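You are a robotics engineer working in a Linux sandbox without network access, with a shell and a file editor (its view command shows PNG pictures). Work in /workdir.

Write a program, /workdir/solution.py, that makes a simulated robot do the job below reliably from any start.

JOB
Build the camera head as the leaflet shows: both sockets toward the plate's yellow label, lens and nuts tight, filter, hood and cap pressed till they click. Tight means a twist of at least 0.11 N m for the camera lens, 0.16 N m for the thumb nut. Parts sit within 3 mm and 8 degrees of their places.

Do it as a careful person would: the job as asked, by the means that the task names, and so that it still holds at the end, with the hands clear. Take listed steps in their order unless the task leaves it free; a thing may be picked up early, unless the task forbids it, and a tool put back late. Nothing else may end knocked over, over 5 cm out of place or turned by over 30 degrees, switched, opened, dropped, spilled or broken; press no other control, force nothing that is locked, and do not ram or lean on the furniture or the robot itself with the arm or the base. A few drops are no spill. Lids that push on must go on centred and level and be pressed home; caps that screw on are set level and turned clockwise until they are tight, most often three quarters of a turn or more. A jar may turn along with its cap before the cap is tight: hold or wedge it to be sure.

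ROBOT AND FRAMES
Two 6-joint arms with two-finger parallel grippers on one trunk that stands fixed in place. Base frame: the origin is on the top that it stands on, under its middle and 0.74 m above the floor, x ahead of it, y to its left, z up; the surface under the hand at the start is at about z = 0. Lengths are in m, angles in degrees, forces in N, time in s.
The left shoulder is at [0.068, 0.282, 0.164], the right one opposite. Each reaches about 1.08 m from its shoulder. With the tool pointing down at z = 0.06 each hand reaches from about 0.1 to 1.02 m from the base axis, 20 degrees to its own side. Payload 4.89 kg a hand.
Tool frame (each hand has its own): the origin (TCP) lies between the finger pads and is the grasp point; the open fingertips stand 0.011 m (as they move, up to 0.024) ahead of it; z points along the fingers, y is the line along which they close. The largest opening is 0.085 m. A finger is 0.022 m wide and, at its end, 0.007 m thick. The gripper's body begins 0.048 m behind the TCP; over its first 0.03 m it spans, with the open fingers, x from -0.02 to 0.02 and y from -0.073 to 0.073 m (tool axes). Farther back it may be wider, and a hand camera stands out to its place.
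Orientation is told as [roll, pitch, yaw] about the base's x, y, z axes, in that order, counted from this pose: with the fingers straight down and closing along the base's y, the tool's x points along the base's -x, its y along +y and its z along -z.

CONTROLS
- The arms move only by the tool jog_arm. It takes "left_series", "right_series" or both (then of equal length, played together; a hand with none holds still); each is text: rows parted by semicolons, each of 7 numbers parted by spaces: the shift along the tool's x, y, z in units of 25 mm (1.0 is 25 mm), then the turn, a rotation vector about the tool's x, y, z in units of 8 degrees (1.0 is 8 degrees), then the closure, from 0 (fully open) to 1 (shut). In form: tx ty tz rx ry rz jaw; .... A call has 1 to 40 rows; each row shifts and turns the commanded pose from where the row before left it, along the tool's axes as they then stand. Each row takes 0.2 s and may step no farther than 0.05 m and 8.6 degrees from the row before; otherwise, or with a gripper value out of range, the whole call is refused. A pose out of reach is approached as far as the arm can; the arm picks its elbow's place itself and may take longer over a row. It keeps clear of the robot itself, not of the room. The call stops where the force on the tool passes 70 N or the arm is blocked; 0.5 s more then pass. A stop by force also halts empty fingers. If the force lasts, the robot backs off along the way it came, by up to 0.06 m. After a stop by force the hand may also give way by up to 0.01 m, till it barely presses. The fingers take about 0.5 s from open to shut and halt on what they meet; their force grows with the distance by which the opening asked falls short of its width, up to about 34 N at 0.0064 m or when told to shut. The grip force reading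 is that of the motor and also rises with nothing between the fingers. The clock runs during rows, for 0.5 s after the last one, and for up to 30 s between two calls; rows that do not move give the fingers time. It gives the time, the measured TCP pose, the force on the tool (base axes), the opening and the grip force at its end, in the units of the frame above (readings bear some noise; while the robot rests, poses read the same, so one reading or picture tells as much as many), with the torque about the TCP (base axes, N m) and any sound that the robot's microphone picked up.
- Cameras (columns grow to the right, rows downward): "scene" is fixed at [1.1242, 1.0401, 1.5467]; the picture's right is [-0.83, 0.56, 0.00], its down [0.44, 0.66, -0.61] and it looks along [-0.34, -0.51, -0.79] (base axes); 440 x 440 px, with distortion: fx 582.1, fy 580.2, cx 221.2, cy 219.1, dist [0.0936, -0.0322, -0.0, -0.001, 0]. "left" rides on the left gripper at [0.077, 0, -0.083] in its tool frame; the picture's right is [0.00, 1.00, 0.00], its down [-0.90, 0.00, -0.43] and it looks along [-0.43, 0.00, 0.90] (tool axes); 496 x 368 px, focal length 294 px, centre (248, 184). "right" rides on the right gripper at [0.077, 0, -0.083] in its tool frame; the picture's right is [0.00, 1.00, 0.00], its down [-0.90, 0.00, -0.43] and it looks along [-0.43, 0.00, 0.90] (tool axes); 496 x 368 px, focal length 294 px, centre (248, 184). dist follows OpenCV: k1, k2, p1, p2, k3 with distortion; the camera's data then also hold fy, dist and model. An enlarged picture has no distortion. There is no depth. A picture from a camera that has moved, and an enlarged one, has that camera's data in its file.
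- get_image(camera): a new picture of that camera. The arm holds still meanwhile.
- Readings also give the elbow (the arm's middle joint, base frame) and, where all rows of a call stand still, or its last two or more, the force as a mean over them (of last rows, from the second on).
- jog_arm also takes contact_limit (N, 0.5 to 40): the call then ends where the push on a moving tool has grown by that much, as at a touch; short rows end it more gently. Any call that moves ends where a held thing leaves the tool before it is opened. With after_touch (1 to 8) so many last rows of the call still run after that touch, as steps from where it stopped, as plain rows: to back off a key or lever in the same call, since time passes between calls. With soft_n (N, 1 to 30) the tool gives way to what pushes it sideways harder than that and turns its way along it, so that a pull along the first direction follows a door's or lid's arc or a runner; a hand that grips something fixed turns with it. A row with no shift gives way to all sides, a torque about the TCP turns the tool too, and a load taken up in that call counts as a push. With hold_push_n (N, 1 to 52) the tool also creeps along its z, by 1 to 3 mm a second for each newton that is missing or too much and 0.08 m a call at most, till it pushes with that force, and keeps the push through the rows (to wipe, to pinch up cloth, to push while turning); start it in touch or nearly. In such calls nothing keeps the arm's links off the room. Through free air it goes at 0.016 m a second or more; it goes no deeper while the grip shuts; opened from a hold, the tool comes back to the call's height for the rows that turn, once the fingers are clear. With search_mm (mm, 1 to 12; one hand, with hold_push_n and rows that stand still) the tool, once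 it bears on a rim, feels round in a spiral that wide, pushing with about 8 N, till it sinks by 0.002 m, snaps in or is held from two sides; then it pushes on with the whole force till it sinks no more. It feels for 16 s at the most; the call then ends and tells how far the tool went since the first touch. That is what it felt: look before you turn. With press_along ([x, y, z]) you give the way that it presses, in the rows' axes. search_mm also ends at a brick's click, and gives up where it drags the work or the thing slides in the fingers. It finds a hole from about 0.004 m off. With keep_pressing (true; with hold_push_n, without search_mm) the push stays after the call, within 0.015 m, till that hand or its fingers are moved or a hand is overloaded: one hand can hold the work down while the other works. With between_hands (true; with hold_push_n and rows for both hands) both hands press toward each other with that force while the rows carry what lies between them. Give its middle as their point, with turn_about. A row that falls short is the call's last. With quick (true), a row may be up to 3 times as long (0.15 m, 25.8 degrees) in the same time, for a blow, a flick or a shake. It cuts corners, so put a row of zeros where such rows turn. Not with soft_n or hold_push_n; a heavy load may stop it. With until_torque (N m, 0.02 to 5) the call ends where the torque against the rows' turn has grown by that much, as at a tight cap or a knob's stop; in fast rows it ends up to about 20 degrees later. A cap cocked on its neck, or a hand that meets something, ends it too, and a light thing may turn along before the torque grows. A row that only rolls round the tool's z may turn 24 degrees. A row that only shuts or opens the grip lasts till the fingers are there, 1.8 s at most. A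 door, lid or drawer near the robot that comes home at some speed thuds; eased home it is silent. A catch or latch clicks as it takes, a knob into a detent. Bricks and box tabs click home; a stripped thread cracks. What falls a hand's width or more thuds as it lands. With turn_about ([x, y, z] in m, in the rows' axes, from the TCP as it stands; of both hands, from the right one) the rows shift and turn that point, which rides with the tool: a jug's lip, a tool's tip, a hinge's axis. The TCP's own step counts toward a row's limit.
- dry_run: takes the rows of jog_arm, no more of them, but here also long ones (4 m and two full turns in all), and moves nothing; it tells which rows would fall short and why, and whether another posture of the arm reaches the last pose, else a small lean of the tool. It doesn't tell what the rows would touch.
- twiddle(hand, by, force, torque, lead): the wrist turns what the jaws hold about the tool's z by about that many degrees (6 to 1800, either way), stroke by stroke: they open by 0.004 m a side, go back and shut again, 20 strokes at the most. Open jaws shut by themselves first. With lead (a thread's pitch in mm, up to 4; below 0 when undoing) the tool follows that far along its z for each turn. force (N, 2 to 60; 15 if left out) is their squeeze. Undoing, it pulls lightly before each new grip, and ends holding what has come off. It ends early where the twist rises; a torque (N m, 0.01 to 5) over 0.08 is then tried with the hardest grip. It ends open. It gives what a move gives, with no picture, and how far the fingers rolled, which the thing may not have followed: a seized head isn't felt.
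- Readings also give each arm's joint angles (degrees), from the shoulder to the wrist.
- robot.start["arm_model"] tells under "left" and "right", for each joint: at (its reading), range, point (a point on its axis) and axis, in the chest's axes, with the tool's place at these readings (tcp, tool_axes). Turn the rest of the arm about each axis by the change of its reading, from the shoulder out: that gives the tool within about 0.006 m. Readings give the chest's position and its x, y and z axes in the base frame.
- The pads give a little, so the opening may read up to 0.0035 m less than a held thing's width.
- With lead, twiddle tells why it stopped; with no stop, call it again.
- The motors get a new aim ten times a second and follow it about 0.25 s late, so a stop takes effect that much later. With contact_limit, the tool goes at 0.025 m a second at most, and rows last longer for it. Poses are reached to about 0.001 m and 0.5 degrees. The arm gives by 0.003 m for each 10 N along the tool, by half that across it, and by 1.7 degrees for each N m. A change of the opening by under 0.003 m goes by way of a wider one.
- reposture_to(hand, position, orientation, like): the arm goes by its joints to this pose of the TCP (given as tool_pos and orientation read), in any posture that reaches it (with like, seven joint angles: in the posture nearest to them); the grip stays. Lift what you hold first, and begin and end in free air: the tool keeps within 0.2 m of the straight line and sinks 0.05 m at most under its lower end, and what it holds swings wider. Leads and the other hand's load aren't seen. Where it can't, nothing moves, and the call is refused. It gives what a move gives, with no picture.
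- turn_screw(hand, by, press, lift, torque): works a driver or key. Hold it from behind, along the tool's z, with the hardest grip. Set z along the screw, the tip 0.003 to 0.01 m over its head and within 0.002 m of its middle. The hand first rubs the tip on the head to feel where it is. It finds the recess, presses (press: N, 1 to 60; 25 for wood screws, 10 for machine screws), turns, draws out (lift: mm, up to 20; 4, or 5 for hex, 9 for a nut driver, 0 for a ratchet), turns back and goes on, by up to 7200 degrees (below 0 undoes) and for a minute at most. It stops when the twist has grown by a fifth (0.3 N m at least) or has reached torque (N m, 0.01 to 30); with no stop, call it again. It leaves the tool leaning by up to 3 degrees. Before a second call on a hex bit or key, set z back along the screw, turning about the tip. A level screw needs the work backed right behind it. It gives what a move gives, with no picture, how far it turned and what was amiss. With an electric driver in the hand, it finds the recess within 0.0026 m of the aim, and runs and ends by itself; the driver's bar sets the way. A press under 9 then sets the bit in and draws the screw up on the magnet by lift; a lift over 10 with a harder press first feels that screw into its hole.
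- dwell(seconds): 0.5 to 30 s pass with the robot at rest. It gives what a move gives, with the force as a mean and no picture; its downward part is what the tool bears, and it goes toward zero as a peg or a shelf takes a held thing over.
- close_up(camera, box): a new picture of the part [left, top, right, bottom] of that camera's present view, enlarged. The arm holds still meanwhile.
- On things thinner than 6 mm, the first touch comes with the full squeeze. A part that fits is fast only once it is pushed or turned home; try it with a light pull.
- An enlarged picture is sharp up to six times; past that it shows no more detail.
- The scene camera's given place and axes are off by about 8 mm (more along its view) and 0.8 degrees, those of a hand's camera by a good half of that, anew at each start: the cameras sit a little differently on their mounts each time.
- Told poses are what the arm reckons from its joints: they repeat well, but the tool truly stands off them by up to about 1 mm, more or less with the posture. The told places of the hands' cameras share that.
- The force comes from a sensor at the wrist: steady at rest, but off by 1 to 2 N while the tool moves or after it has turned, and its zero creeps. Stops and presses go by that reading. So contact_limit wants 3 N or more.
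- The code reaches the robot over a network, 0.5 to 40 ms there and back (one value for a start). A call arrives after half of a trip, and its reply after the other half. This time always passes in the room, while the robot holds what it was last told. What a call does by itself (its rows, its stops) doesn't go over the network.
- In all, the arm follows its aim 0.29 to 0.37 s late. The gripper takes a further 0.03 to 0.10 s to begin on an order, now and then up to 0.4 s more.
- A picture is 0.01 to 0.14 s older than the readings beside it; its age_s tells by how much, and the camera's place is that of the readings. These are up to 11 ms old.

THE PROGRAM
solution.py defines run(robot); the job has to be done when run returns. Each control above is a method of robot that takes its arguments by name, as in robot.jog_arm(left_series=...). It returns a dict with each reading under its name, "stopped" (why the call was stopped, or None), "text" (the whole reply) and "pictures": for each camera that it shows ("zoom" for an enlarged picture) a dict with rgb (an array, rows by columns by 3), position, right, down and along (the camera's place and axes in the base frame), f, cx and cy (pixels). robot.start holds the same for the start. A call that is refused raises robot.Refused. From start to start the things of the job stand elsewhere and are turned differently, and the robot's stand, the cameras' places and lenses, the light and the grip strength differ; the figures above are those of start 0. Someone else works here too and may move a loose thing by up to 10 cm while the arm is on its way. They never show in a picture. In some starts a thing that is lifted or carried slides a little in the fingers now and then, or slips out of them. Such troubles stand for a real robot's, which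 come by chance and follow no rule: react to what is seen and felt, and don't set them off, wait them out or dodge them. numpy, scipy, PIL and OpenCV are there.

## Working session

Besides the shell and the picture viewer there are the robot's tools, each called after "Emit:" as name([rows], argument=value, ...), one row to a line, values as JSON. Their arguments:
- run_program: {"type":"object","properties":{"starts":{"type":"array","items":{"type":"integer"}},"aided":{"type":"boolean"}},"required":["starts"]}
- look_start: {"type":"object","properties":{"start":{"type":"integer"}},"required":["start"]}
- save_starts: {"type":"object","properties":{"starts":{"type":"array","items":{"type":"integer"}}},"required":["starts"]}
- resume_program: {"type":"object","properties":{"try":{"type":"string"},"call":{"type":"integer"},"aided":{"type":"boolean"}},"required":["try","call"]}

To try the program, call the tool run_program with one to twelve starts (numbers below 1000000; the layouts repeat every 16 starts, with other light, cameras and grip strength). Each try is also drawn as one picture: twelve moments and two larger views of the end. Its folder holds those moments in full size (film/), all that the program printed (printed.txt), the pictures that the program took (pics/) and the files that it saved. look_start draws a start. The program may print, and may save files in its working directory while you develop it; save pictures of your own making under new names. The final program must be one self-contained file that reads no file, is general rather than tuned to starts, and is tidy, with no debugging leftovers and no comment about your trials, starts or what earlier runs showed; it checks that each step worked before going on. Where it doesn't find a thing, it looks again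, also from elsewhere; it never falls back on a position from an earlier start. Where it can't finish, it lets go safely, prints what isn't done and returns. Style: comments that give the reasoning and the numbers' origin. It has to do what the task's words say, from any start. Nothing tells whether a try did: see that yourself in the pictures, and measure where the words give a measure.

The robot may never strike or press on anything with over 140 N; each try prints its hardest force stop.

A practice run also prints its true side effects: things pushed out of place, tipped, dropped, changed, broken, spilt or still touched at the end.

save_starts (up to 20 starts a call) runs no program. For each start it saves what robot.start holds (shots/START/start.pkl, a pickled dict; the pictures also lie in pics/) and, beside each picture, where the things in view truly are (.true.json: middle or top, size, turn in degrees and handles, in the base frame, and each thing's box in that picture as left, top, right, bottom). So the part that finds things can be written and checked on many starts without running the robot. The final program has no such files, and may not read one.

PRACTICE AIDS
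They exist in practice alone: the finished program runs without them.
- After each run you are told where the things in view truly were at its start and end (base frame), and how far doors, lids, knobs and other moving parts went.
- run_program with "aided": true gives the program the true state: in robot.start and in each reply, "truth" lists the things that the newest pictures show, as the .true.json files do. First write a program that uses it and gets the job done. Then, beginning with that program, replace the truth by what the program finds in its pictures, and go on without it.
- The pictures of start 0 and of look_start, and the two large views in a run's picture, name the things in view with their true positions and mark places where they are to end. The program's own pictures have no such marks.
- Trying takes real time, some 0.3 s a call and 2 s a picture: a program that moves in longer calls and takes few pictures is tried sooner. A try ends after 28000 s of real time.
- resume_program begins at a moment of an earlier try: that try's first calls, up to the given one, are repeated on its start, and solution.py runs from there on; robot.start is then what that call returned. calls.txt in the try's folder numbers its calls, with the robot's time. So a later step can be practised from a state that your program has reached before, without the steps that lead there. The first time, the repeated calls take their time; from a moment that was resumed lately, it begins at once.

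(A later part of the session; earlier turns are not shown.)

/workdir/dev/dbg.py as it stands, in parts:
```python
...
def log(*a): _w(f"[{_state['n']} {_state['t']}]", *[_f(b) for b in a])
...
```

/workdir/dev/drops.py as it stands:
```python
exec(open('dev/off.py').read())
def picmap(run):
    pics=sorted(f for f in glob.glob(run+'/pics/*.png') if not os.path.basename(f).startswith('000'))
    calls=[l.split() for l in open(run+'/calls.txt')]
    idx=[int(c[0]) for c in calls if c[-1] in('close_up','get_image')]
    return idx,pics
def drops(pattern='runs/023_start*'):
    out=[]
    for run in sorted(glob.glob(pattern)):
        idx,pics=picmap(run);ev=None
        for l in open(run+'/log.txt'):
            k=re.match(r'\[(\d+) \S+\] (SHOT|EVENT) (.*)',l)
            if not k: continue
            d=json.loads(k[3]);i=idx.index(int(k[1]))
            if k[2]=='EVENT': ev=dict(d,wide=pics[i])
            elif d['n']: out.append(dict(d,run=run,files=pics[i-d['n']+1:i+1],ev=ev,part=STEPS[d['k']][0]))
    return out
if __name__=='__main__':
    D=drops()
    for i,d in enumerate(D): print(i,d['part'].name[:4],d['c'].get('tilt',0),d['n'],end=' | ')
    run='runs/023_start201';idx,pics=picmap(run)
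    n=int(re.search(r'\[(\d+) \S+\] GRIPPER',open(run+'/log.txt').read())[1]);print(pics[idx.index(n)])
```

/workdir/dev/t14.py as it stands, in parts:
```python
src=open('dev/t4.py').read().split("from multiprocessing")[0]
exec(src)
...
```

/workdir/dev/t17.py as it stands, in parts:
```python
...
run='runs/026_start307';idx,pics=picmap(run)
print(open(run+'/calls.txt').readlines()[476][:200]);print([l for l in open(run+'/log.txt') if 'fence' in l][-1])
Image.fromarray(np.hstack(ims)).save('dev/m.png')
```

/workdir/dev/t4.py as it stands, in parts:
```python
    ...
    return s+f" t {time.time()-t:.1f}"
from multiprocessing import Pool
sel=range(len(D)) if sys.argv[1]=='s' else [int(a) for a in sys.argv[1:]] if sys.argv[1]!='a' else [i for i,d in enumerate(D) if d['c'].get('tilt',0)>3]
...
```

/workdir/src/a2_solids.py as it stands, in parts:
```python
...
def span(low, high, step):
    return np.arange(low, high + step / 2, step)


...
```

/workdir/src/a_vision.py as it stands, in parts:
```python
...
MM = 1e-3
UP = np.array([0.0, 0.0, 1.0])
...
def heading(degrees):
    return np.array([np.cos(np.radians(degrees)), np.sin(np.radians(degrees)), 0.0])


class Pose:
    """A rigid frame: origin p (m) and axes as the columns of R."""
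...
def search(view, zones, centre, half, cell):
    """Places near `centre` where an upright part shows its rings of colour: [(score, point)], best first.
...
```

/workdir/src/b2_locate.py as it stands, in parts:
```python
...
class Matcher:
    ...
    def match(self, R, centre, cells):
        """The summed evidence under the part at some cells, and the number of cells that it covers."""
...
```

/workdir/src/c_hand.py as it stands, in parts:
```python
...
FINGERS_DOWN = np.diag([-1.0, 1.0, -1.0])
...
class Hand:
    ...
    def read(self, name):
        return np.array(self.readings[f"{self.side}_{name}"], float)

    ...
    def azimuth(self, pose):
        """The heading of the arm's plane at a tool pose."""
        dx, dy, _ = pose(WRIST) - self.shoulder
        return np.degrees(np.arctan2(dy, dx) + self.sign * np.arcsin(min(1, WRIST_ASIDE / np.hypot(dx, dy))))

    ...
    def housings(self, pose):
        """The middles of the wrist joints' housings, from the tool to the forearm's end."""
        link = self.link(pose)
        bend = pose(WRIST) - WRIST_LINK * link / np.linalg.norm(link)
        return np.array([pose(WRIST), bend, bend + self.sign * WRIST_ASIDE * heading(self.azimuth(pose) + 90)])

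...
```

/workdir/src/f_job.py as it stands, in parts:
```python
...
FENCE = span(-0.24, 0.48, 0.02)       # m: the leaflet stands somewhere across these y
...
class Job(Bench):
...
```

View /workdir/dev/m.png

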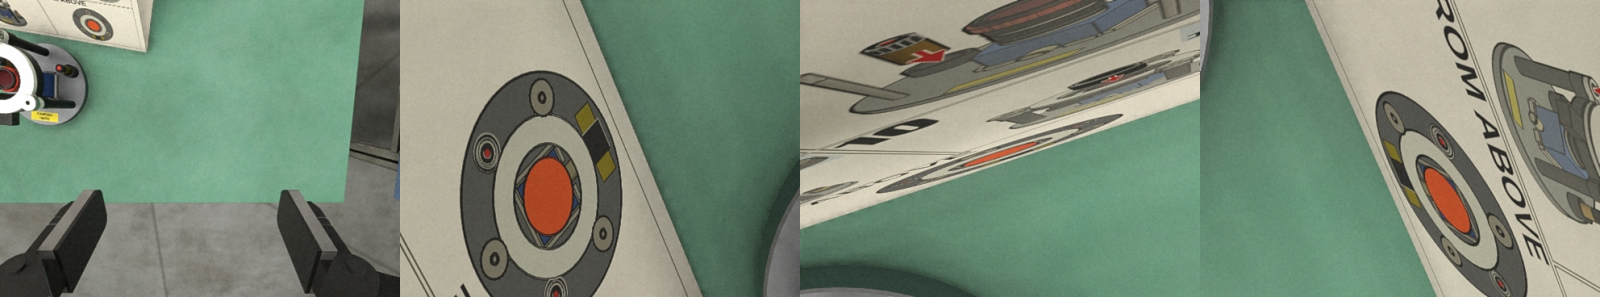

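```bash
cd /workdir && export OMP_NUM_THREADS=1 OPENBLAS_NUM_THREADS=1 && cat > dev/t18.py <<'E'
src=open('dev/t4.py').read().split("from multiprocessing")[0]
exec(src)
b=Job(NS(start=st))
def upper(hand,pose):
    e,n=heading(hand.azimuth(pose)),heading(hand.azimuth(pose)+90)
    W=hand.housings(pose)[2]-hand.shoulder;d=np.linalg.norm(W)
    th=np.arctan2(W[2],W@e)+np.arccos(np.clip((.425**2+d*d-.392**2)/(2*.425*d),-1,1))
    return hand.shoulder-hand.sign*.138*n+np.outer(span(0,.425,.0125),np.cos(th)*e+np.sin(th)*UP),np.degrees(th)
print(upper(b.left,b.left.reading)[0][-1])
for run in sorted(glob.glob('runs/02[56]*')):
    txt=open(run+'/log.txt').read()
    f=np.array(eval(re.findall(r'fence (\[.*\])',txt)[-1]))*MM
    F=FENCE if len(f)==len(FENCE) else None
    k=np.where(f>.28)[0]
    if len(k)<5: print(run,'nofence');continue
    k=k[1:-2];a,c=np.polyfit(F[k],f[k]-.008,1);nrm=np.array([1,-a,0])/np.hypot(1,a)
    hi=F[k[-1]]+.025;ys=span(F[k[0]]-.1,hi,.005)
    edge=np.column_stack([a*ys+c,ys,0*ys])-.148*nrm+.265*UP
    out=[];reg=False
    for l in txt.split('\n'):
        if l.startswith('['):
            if re.search(r'\] (regrip|shove)',l): reg=True
            if re.search(r'\] (fetch|examine)',l): reg=False
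        m=re.match(r' +\((\d+) \S+\) (\w) \w+.*? p=(\[.*?\]) o=(\[.*?\])',l)
        if not m: continue
        h=b.left if m[2]=='l' else b.right
        P=Pose(np.array(eval(m[3]))*MM,Rotation.from_euler('xyz',eval(m[4]),degrees=True).as_matrix()@FINGERS_DOWN)
        pts,th=upper(h,P);out.append((round(np.linalg.norm(pts[:,None]-edge,axis=2).min()/MM),int(m[1]),m[2],round(th),reg))
    print(run[-3:],'nominal',min(o for o in out if not o[4])[:4],'regrip',[o[:4] for o in sorted(o for o in out if o[4])[:2]])
E
python3 dev/t18.py
```

```text
[-0.01084074  0.27799988  0.58159891]
301 nominal (29, 330, 'l', 63) regrip [(30, 83, 'l', 115), (38, 85, 'l', 99)]
302 nominal (62, 126, 'r', 81) regrip []
303 nominal (90, 2, 'r', 79) regrip []
runs/025_start304 nofence
305 nominal (47, 201, 'r', 77) regrip [(27, 259, 'l', 46), (27, 260, 'l', 46)]
306 nominal (33, 316, 'l', 74) regrip [(10, 434, 'l', 70), (10, 435, 'l', 70)]
307 nominal (52, 393, 'l', 67) regrip [(7, 514, 'l', 39), (7, 517, 'l', 40)]
308 nominal (30, 432, 'l', 63) regrip [(51, 377, 'l', 105), (52, 370, 'l', 68)]
309 nominal (7, 290, 'l', 75) regrip [(6, 468, 'l', 87), (11, 472, 'l', 118)]
310 nominal (25, 348, 'l', 68) regrip [(12, 78, 'l', 77), (12, 79, 'l', 77)]
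311 nominal (33, 291, 'l', 67) regrip [(67, 333, 'l', 71), (67, 334, 'l', 71)]
312 nominal (31, 94, 'l', 70) regrip [(32, 80, 'l', 70), (32, 81, 'l', 70)]
```

```bash
cd /workdir && ls -la . src dev && wc -l src/* && cat dev/build.sh
```

```text
.:
total 132
drwxr-xr-x  9 agent agent  4096 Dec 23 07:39 .
drwxr-xr-x 22 root  root   4096 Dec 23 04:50 ..
drwxr-xr-x  2 agent agent  4096 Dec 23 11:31 dev
drwxr-xr-x  2 agent agent  4096 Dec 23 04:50 pics
drwxr-xr-x 68 agent agent  4096 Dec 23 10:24 runs
drwxr-xr-x 18 agent agent  4096 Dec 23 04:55 shots
-rw-r--r--  1 agent agent 94810 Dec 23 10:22 solution.py
drwxr-xr-x  2 agent agent  4096 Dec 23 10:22 src
drwxr-xr-x  2 agent agent  4096 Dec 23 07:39 src_v1
drwxr-xr-x  3 agent agent  4096 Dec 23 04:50 start0

dev:
total 6016
drwxr-xr-x 2 agent agent    4096 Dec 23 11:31 .
drwxr-xr-x 9 agent agent    4096 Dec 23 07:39 ..
-rwxr-xr-x 1 agent agent     240 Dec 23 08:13 build.sh
-rw-r--r-- 1 agent agent    1388 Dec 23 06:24 dbg.py
-rw-r--r-- 1 agent agent    2279 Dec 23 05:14 det1.py
-rw-r--r-- 1 agent agent    2159 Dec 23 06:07 det2.py
-rw-r--r-- 1 agent agent    1139 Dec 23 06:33 det3.py
-rw-r--r-- 1 agent agent    2107 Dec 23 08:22 det4.py
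-rw-r--r-- 1 agent agent    1074 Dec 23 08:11 drops.py
-rw-r--r-- 1 agent agent    1871 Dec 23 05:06 geo1.py
-rw-r--r-- 1 agent agent    2157 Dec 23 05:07 geo2.py
-rw-r--r-- 1 agent agent    1020 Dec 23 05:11 geo3.py
-rw-r--r-- 1 agent agent    2536 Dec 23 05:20 geo4.py
-rw-r--r-- 1 agent agent    1610 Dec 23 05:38 geo5.py
-rw-r--r-- 1 agent agent    1578 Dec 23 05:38 geo6.py
-rw-r--r-- 1 agent agent     968 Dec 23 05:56 geo7.py
-rw-r--r-- 1 agent agent    2689 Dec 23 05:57 geo8.py
-rw-r--r-- 1 agent agent    1888 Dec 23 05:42 ih1.py
-rw-r--r-- 1 agent agent     860 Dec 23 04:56 layouts.py
-rw-r--r-- 1 agent agent    2647 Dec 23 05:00 lib0.py
-rw-r--r-- 1 agent agent   13395 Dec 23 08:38 loc.pkl
-rw-r--r-- 1 agent agent  698084 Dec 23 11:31 m.png
-rw-r--r-- 1 agent agent 2995155 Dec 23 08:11 m1.png
-rw-r--r-- 1 agent agent 2203844 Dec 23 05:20 m2.png
-rw-r--r-- 1 agent agent     545 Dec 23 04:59 mont.py
-rw-r--r-- 1 agent agent    1515 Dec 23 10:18 off.py
-rw-r--r-- 1 agent agent     384 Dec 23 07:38 pic.py
-rw-r--r-- 1 agent agent     702 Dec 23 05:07 plate14.json
-rw-r--r-- 1 agent agent     659 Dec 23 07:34 shots.py
-rw-r--r-- 1 agent agent     541 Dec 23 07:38 t1.py
-rw-r--r-- 1 agent agent     763 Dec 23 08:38 t10.py
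-rw-r--r-- 1 agent agent     867 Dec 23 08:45 t11.py
-rw-r--r-- 1 agent agent    1218 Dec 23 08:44 t12.py
-rw-r--r-- 1 agent agent     805 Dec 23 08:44 t13.py
-rw-r--r-- 1 agent agent    1008 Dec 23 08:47 t14.py
-rw-r--r-- 1 agent agent     489 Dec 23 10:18 t15.py
-rw-r--r-- 1 agent agent    1911 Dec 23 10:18 t16.py
-rw-r--r-- 1 agent agent     767 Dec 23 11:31 t17.py
-rw-r--r-- 1 agent agent    1656 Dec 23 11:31 t18.py
-rw-r--r-- 1 agent agent     227 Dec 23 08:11 t2.py
-rw-r--r-- 1 agent agent     605 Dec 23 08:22 t3.py
-rw-r--r-- 1 agent agent    2204 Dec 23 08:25 t4.py
-rw-r--r-- 1 agent agent     983 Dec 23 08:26 t5.py
-rw-r--r-- 1 agent agent     439 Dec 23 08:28 t6.py
-rw-r--r-- 1 agent agent     701 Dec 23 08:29 t7.py
-rw-r--r-- 1 agent agent     629 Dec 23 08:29 t8.py
-rw-r--r-- 1 agent agent     575 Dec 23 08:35 t9.py
-rw-r--r-- 1 agent agent    5631 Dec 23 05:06 vis0.py
-rw-r--r-- 1 agent agent     931 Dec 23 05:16 x1.py
-rw-r--r-- 1 agent agent     560 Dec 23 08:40 x10.py
-rw-r--r-- 1 agent agent    1584 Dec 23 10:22 x11.py
-rw-r--r-- 1 agent agent    4365 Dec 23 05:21 x2.py
-rw-r--r-- 1 agent agent    1734 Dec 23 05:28 x3.py
-rw-r--r-- 1 agent agent    2645 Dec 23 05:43 x4.py
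-rw-r--r-- 1 agent agent    2873 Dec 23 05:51 x5.py
-rw-r--r-- 1 agent agent     962 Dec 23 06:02 x6.py
-rw-r--r-- 1 agent agent     748 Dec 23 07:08 x7.py
-rw-r--r-- 1 agent agent    2068 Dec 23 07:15 x8.py
-rw-r--r-- 1 agent agent    2628 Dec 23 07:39 x9.py
-rw-r--r-- 1 agent agent    3115 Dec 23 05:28 xlib.py

src:
total 116
drwxr-xr-x 2 agent agent  4096 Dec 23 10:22 .
drwxr-xr-x 9 agent agent  4096 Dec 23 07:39 ..
-rw-r--r-- 1 agent agent  2254 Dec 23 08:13 a2_solids.py
-rw-r--r-- 1 agent agent 15599 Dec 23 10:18 a_vision.py
-rw-r--r-- 1 agent agent  9816 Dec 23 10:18 b2_locate.py
-rw-r--r-- 1 agent agent  9221 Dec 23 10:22 b_parts.py
-rw-r--r-- 1 agent agent  8411 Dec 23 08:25 c_hand.py
-rw-r--r-- 1 agent agent  2520 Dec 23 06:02 d_cal.py
-rw-r--r-- 1 agent agent  8572 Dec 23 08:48 e_grip.py
-rw-r--r-- 1 agent agent 35445 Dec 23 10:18 f_job.py
   64 src/a2_solids.py
  324 src/a_vision.py
  173 src/b2_locate.py
  164 src/b_parts.py
  169 src/c_hand.py
   49 src/d_cal.py
  149 src/e_grip.py
  661 src/f_job.py
 1753 total
#!/bin/bash
cd /workdir; cat src/a_vision.py src/a2_solids.py src/b_parts.py src/b2_locate.py src/c_hand.py src/d_cal.py src/e_grip.py src/f_job.py dev/dbg.py "$@" > solution.py; python3 -c "exec(open('/workdir/solution.py').read())"; date
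```

```bash
cd /workdir && cat src/a_vision.py src/a2_solids.py
```

```text
from dataclasses import dataclass
from functools import cache

import cv2
import numpy as np
from scipy.ndimage import gaussian_filter1d
from scipy.optimize import least_squares
from scipy.spatial.transform import Rotation

MM = 1e-3
UP = np.array([0.0, 0.0, 1.0])


# ---------------------------------------------------------------- poses

def turn(vector):
    return Rotation.from_rotvec(vector).as_matrix()


def spin(degrees):
    return turn(UP * np.radians(degrees))


def wrap(degrees, period=360.0):
    return (degrees + period / 2) % period - period / 2


def heading(degrees):
    return np.array([np.cos(np.radians(degrees)), np.sin(np.radians(degrees)), 0.0])


class Pose:
    """A rigid frame: origin p (m) and axes as the columns of R."""

    def __init__(self, p=(0, 0, 0), R=np.eye(3)):
        self.p, self.R = np.array(p, float), np.array(R, float)

    def __matmul__(self, other):
        return Pose(self(other.p), self.R @ other.R)

    def __call__(self, points):
        return np.asarray(points, float) @ self.R.T + self.p

    def inv(self):
        return Pose(-self.p @ self.R, self.R.T)

    def shifted(self, by):
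        return Pose(self.p + by, self.R)

    def nudged(self, x):
        """Shifted by x[:3] and turned about its own origin by x[3:6], both in the outer axes."""
        return Pose(self.p + x[:3], turn(x[3:6]) @ self.R)

    @property
    def yaw(self):
        return np.degrees(np.arctan2(self.R[1, 0], self.R[0, 0]))

    @property
    def tilt(self):
        return np.degrees(np.arccos(np.clip(self.R[2, 2], -1, 1)))


def upright(p, yaw=0.0):
    return Pose(p, spin(yaw))


# ---------------------------------------------------------------- pictures

# Colour differences that an edge shows from its inner to its outer side.
BRIGHT = np.array([1, 1, 1]) / 3
DARK = -BRIGHT
YELLOW = np.array([0.5, 0.5, -1.0])
RED = np.array([1.0, -0.5, -0.5])
BLUE = np.array([-0.3, -0.7, 1.0])
OFF_MAT = np.array([1.0, -1.3, 0.3])      # blind to grey, so shadows and glints count little
ANY = np.zeros(3)
MAT_COLOUR = np.array([88.0, 138.0, 110.0])   # the mat under neutral light; pictures are balanced to it


def ramp(value, low, high):
    return np.clip((value - low) / (high - low), 0, 1)


def mat_balance(rgb):
    """Gains that give the green mat its usual colour, or None where little of it shows."""
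    pixels = rgb[::3, ::3].reshape(-1, 3).astype(float)
    r, g, b = pixels.T
    green = (g > 1.2 * r) & (g > b) & (g > 40)
    return MAT_COLOUR / np.median(pixels[green], axis=0) if green.mean() > 0.15 else None


class View:
    """One picture with its camera. `mount` is the camera's true pose in its told frame."""

    def __init__(self, picture, gains, mount=Pose()):
        self.raw, self.image = picture["rgb"].astype(np.float32), (picture["rgb"] * gains).astype(np.float32)
        u, _, vt = np.linalg.svd(np.column_stack([picture[k] for k in ("right", "down", "along")]))
        self.told = Pose(picture["position"], u @ vt)
        self.camera = self.told @ mount
        self.f = picture["f"]
        self.centre = np.array([picture["cx"], picture["cy"]]) - 0.5   # told from the picture's corner
        self.hidden = np.zeros(self.image.shape[:2], bool)      # pixels that belong to known things
        self._classes = None

    def pixels(self, points, camera=None):
        camera = camera or self.camera
        d = (points - camera.p) @ camera.R
        return self.centre + self.f * d[..., :2] / np.maximum(d[..., 2:], 1e-3)

    def inside(self, uv, margin=3):
        height, width = self.image.shape[:2]
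        within = (uv > margin).all(-1) & (uv < [width - 1 - margin, height - 1 - margin]).all(-1)
        u, v = (uv * within[..., None]).astype(int).T
        return within & ~self.hidden[v, u].T

    def classes(self, name):
        """How well each pixel fits a colour class, 0 to 1; a leading '-' asks for the opposite."""
        if self._classes is None:
            # In bright light a coloured face clips in its main channel; that is made good by a quarter.
            clipped = ramp(self.raw, 240, 255) * ramp(-self.raw.min(2, keepdims=True), -215, -185)
            r, g, b = cv2.split(cv2.GaussianBlur(self.image * (1 + clipped / 4), (0, 0), 0.6))
            light = (r + g + b) / 3
            green = (g - r) / (g + r + 20)        # 0.2 on the mat, 0 on grey things
            blue = ramp((b - g) / (b + g + 20), 0.06, 0.15)
            warm = ramp(-green, 0.08, 0.2)
            yellow = ramp((np.minimum(r, g) - b) / (light + 20), 0.2, 0.4) * (1 - warm)
            mat = ramp(green, 0.07, 0.14) * (1 - blue)
            grey = (1 - mat) * (1 - warm) * (1 - blue) * (1 - yellow)
            black = ramp(-light, -115, -90) * (1 - warm) * (1 - ramp(green, 0.1, 0.18))
            self._classes = {
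                "mat": mat, "blue": blue, "red": warm, "grey": grey, "metal": (1 - mat) * (1 - blue),
                "yellow": yellow * ramp(light, 90, 120),
                "brass": ramp((g - b) / (g + b + 20), 0.17, 0.27) * ramp(green, -0.25, -0.18),
                "dark": ramp(-light, -105, -80), "light": light / 255,
                "navy": np.maximum(blue, ramp((b - r) / (b + r + 20), 0.2, 0.3)),       # blue that mirrors the mat
                "black": black,
                "soot": np.maximum(black, ramp(-light, -60, -45)),      # black sides mirror the mat a little
                "pale": grey * ramp(light, 45, 75),
                "white": (1 - mat) * (1 - warm) * (1 - blue) * ramp(light, 125, 160),
            }
        return 1 - self._classes[name[1:]] if name[0] == "-" else self._classes[name]

    def sample(self, name, points):
        """The class's value at points of the room; 0 where they lie outside the picture."""
        uv = self.pixels(points).astype(np.float32).reshape(-1, points.shape[-2], 2)
        values = cv2.remap(self.classes(name), uv[..., 0], uv[..., 1], cv2.INTER_LINEAR)
        return values.reshape(points.shape[:-1])


def search(view, zones, centre, half, cell):
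    """Places near `centre` where an upright part shows its rings of colour: [(score, point)], best first.

    Each zone (z, inner radius, outer radius, class; mm) is read in the level plane at its own
    height, which undoes the perspective. The score is the geometric mean over the zones.
    """
    rim = int(max(zone[2] for zone in zones) * MM / cell) + 1
    nx, ny = (np.broadcast_to(half, 2) / cell).astype(int) + rim
    gx, gy = np.meshgrid(np.arange(-nx, nx + 1) * cell, np.arange(-ny, ny + 1) * cell, indexing="ij")
    radius = np.hypot(*np.mgrid[-rim:rim + 1, -rim:rim + 1]) * cell / MM
    score = 1.0
    for z, inner, outer, name in zones:
        plane = np.dstack([gx, gy, np.full_like(gx, z * MM)]) + centre
        ring = ((radius >= inner) & (radius <= outer)).astype(np.float32)
        mean = cv2.filter2D(view.sample(name, plane), -1, ring / ring.sum(), borderType=cv2.BORDER_CONSTANT)
        score = score * np.maximum(mean, 0)
    score = score[rim:-rim, rim:-rim] ** (1 / len(zones))
    gx, gy = gx[rim:-rim, rim:-rim], gy[rim:-rim, rim:-rim]
    found = []
    while len(found) < 20 and score.max() > 0.3:
        i = np.unravel_index(score.argmax(), score.shape)
        found.append((float(score[i]), centre + [gx[i], gy[i], 0]))
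        score[np.hypot(gx - gx[i], gy - gy[i]) < rim * cell] = 0
    return found


def search_yaw(view, marks, place, period=360):
    """The turn of an upright part at which its marks (x, y, z, radius, class; mm) show best."""
    yaws = np.arange(-period / 2, period / 2, 1.0)
    turns = np.array([spin(a) for a in yaws])
    pattern = np.array([[0, 0, 0]] + [r * heading(a) for r in (0.5, 1) for a in range(0, 360, 45)])
    score = 0
    for x, y, z, radius, name in marks:
        points = ([x, y, z] + radius * pattern) * MM
        score = score + view.sample(name, np.einsum("aij,nj->ani", turns, points) + place).mean(1)
    return yaws[gaussian_filter1d(score, 1.5, mode="wrap").argmax()]


# ---------------------------------------------------------------- fitting outlines
# An outline is an array of edge points: place (3), tangent (3; the inner side lies to its left),
# the normal of the face that must look at the camera (3), and the colour difference (3).
NEAR, FAR = 1, -1


def edge_points(places, tangents, faces, colour):
    n = len(places)
    return np.hstack([places * MM] + [np.broadcast_to(a, (n, 3)) for a in (tangents, faces, colour)])


def circle(radius, z, colour, half=0, at=(0, 0), n=48):
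    """A level circle (mm); `half` keeps only the side NEAR to the camera or FAR from it."""
    out = np.array([heading(a) for a in (np.arange(n) + 0.5) * 360 / n])
    return edge_points(radius * out + [at[0], at[1], z], np.cross(UP, out), half * out if half else UP, colour)


def line(a, b, colour, n, face=UP):
    a, b = np.array(a, float), np.array(b, float)
    return edge_points(a + (b - a) * np.linspace(0.12, 0.88, n)[:, None], (b - a) / np.linalg.norm(b - a),
                       face, colour)


def rectangle(x0, x1, y0, y1, z, colour, pitch=3.5):
    corners = np.array([[x0, y0, z], [x1, y0, z], [x1, y1, z], [x0, y1, z], [x0, y0, z]], float)
    return np.vstack([line(a, b, colour, max(2, int(np.linalg.norm(b - a) / pitch)))
                      for a, b in zip(corners, corners[1:])])


def flanks(radius, z0, z1, colour, eye, at=(0, 0), n=16):
    """The two contour lines of an upright cylinder (mm) as seen from `eye` (m, in the part's frame)."""
    dx, dy = eye[:2] / MM - at
    if np.hypot(dx, dy) < 2 * radius:
        return np.zeros((0, 12))
    toward, apart = np.degrees(np.arctan2(dy, dx)), np.degrees(np.arccos(radius / np.hypot(dx, dy)))
    lines = []
    for sign, ends in ((1, (z0, z1)), (-1, (z1, z0))):
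        foot = radius * heading(toward + sign * apart) + [at[0], at[1], 0]
        lines.append(line(foot + UP * ends[0], foot + UP * ends[1], colour, n, heading(toward)))
    return np.vstack(lines)


def find_edges(view, camera, pose, outline, reach):
    """Looks across each outline point, `reach` pixels either way, for the edge that belongs to it."""
    places = pose(outline[:, :3])
    uv = view.pixels(places, camera)
    along = view.pixels(places + 0.1 * MM * outline[:, 3:6] @ pose.R.T, camera) - uv
    along /= np.linalg.norm(along, axis=1, keepdims=True) + 1e-12
    inward = np.column_stack([along[:, 1], -along[:, 0]])
    steps = np.arange(-reach - 2, reach + 2.01, 0.5)
    profile = 0
    for k in (-1, 0, 1):
        at = (uv[:, None] + steps[:, None] * inward[:, None] + k * along[:, None]).astype(np.float32)
        profile = profile + cv2.remap(view.image, at[..., 0], at[..., 1], cv2.INTER_LINEAR,
                                      borderMode=cv2.BORDER_REPLICATE) / 3
    slope = 2 * gaussian_filter1d(profile, 1.4, axis=1, order=1)
    colour = outline[:, 9:]
    rise = np.where(colour.any(1)[:, None], (slope * colour[:, None]).sum(2), np.linalg.norm(slope, axis=2) / 2)
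    peak = np.zeros(rise.shape, bool)
    peak[:, 4:-4] = (rise[:, 4:-4] >= rise[:, 5:-3]) & (rise[:, 4:-4] > rise[:, 3:-5])
    best = np.clip((rise * peak * np.exp(-0.5 * (steps / (0.8 * reach)) ** 2)).argmax(1), 1, len(steps) - 2)
    rows = np.arange(len(best))
    a, b, c = rise[rows, best - 1], rise[rows, best], rise[rows, best + 1]
    offset = steps[best] + 0.5 * np.clip(0.5 * (a - c) / (a - 2 * b + c - 1e-9), -1, 1)
    expected = view.inside(uv) & (((camera.p - places) * (outline[:, 6:9] @ pose.R.T)).sum(1) > 0)
    # 2.5 grey levels a pixel stands clear of the grain once three profiles are averaged.
    return uv + offset[:, None] * inward, inward, expected, expected & peak[rows, best] & (b > 2.5)


def edge_hits(view, pose, outline):
    """For each outline point that should show: whether an edge lies within 0.6 mm or a pixel of it."""
    close = max(1.0, 0.6 * MM * view.f / np.linalg.norm(pose.p - view.camera.p))
    uv, _, shown, ok = find_edges(view, view.camera, pose, outline, 2 * close)
    return (ok & (np.linalg.norm(uv - view.pixels(pose(outline[:, :3])), axis=1) < close))[shown]


def fit_edges(views, outline, unpack, spread, reaches):
    """Robust Gauss-Newton fit of an outline to the edges in some views.

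    unpack(x, view) gives the part's pose and the camera's for the unknowns x; `spread` is how far
    each of them may be from zero. The search narrows through `reaches` (mm at the part).
    Returns x and the share of the expected points that lie on an edge.
    """
    spread = np.asarray(spread, float)
    x = np.zeros(len(spread))
    for reach in reaches:
        seen, expected = [], 0
        for view in views:
            pose, camera = unpack(x, view)
            points = outline(pose.inv()(camera.p))
            scale = view.f * MM / np.linalg.norm(pose(points[:, :3].mean(0)) - camera.p)
            pixels = max(2.0, reach * scale)
            uv, inward, shown, ok = find_edges(view, camera, pose, points, pixels)
            seen.append((view, points[ok, :3], uv[ok], inward[ok], max(0.4, pixels / 5), max(0.9, 0.25 * scale)))
            expected += shown.sum()

        def misses(y):
            out = []
            for view, places, uv, inward, _, _ in seen:
                pose, camera = unpack(y, view)
                out.append(((view.pixels(pose(places), camera) - uv) * inward).sum(1))
            return np.concatenate(out)

        soft, close = (np.concatenate([np.full(len(s[1]), s[k]) for s in seen]) for k in (4, 5))
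        for _ in range(4):
            r = misses(x)
            J = np.column_stack([(misses(x + 1e-6 * e) - r) / 1e-6 for e in np.eye(len(x))])
            # Neighbouring points share their errors, so each counts as good to twice `soft` only.
            w = 1 / (1 + (r / soft) ** 2) / (2 * soft) ** 2
            x = x - np.linalg.solve(J.T * w @ J + np.diag(spread ** -2), J.T * w @ r + x / spread ** 2)
    return x, (np.abs(misses(x)) < close).sum() / max(expected, 20)


def fit_pose(views, outline, guess, spread, reaches=(2.0, 1.0, 0.5, 0.4)):
    """The pose near `guess` that fits best; `spread` in mm and degrees along the base's axes."""
    spread = np.concatenate([np.multiply(spread[:3], MM), np.radians(spread[3:])])
    x, share = fit_edges(views, outline, lambda x, view: (guess.nudged(x), view.camera), spread, reaches)
    return guess.nudged(x), share


def scan(view, outline, poses, blur):
    """How well an outline lies on edges, 0 to 1, at each of many like poses; `blur` (mm) suits their spacing."""
    middle = poses[len(poses) // 2]
    points = outline(middle.inv()(view.camera.p))
    points = points[((view.camera.p - middle(points[:, :3])) * (points[:, 6:9] @ middle.R.T)).sum(1) > 0]
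    R, p = np.array([pose.R for pose in poses]), np.array([pose.p for pose in poses])
    places = points[:, :3] @ R.transpose(0, 2, 1) + p[:, None]
    uv = view.pixels(places)
    along = view.pixels(places + 0.1 * MM * points[:, 3:6] @ R.transpose(0, 2, 1)) - uv
    sigma = max(0.8, blur * MM * view.f / np.linalg.norm(middle.p - view.camera.p))
    inward = 1.5 * sigma * along[..., ::-1] * [1, -1] / (np.linalg.norm(along, axis=2, keepdims=True) + 1e-12)
    image = cv2.GaussianBlur(view.image, (0, 0), sigma)
    inner, outer = (cv2.remap(image, at.astype(np.float32), None, cv2.INTER_LINEAR, borderMode=cv2.BORDER_REPLICATE)
                    for at in (uv + inward, uv - inward))
    step, colour = inner - outer, points[:, 9:]
    rise = np.where(colour.any(1), np.maximum((step * colour).sum(2), 0), np.linalg.norm(step, axis=2) / 2)
    return (rise / (rise + 25) * view.inside(uv)).mean(1)


# ---------------------------------------------------------------- solids
# Coarse bodies (mm) with a colour class each. They serve for parts that lie in any pose, and as obstacles.

def grid(*axes):
    return np.stack(np.meshgrid(*axes, indexing="ij"), -1).reshape(-1, len(axes))


def span(low, high, step):
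    return np.arange(low, high + step / 2, step)


def fill(low, high, step):
    """Evenly spaced values that include both ends."""
    return np.linspace(low, high, int((high - low) / step) + 2)


@dataclass(eq=False)
class Barrel:
    z0: float
    z1: float
    radius: float
    bore: float
    colour: str
    at: tuple = (0, 0)

    def depth(self, p):
        r = np.linalg.norm(p[..., :2] - self.at, axis=-1)
        return np.min([self.radius - r, r - (self.bore or -99), p[..., 2] - self.z0, self.z1 - p[..., 2]], axis=0)

    def points(self, step):
        return np.vstack([[[r * np.cos(a) + self.at[0], r * np.sin(a) + self.at[1], z]
                           for a, z in grid(fill(0, 2 * np.pi, step / max(r, step)), fill(self.z0, self.z1, step))]
                          for r in fill(self.bore, self.radius, step)])

    def edges(self, eye):
        return np.vstack([circle(r, z, ANY, at=self.at, n=int(3 * r)) for r in (self.radius, self.bore) if r
                          for z in (self.z0, self.z1)]
                         + [flanks(self.radius, self.z0, self.z1, ANY, eye, self.at, int(self.z1 - self.z0) // 2)])


@dataclass(eq=False)
class Block:
    z0: float
    z1: float
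    half: tuple
    colour: str
    at: tuple = (0, 0)

    @property
    def radius(self):
        return np.hypot(*self.half)

    def depth(self, p):
        return np.min([(self.half - np.abs(p[..., :2] - self.at)).min(-1), p[..., 2] - self.z0, self.z1 - p[..., 2]], axis=0)

    def points(self, step):
        return grid(*[fill(m - h, m + h, step) for m, h in zip(self.at, self.half)], fill(self.z0, self.z1, step))

    def edges(self, eye):
        xs, ys = ((m - h, m + h) for m, h in zip(self.at, self.half))
        return np.vstack([rectangle(*xs, *ys, z, ANY, 2) for z in (self.z0, self.z1)]
                         + [line((x, y, self.z0), (x, y, self.z1), ANY, int(self.z1 - self.z0) // 2) for x in xs for y in ys])
```

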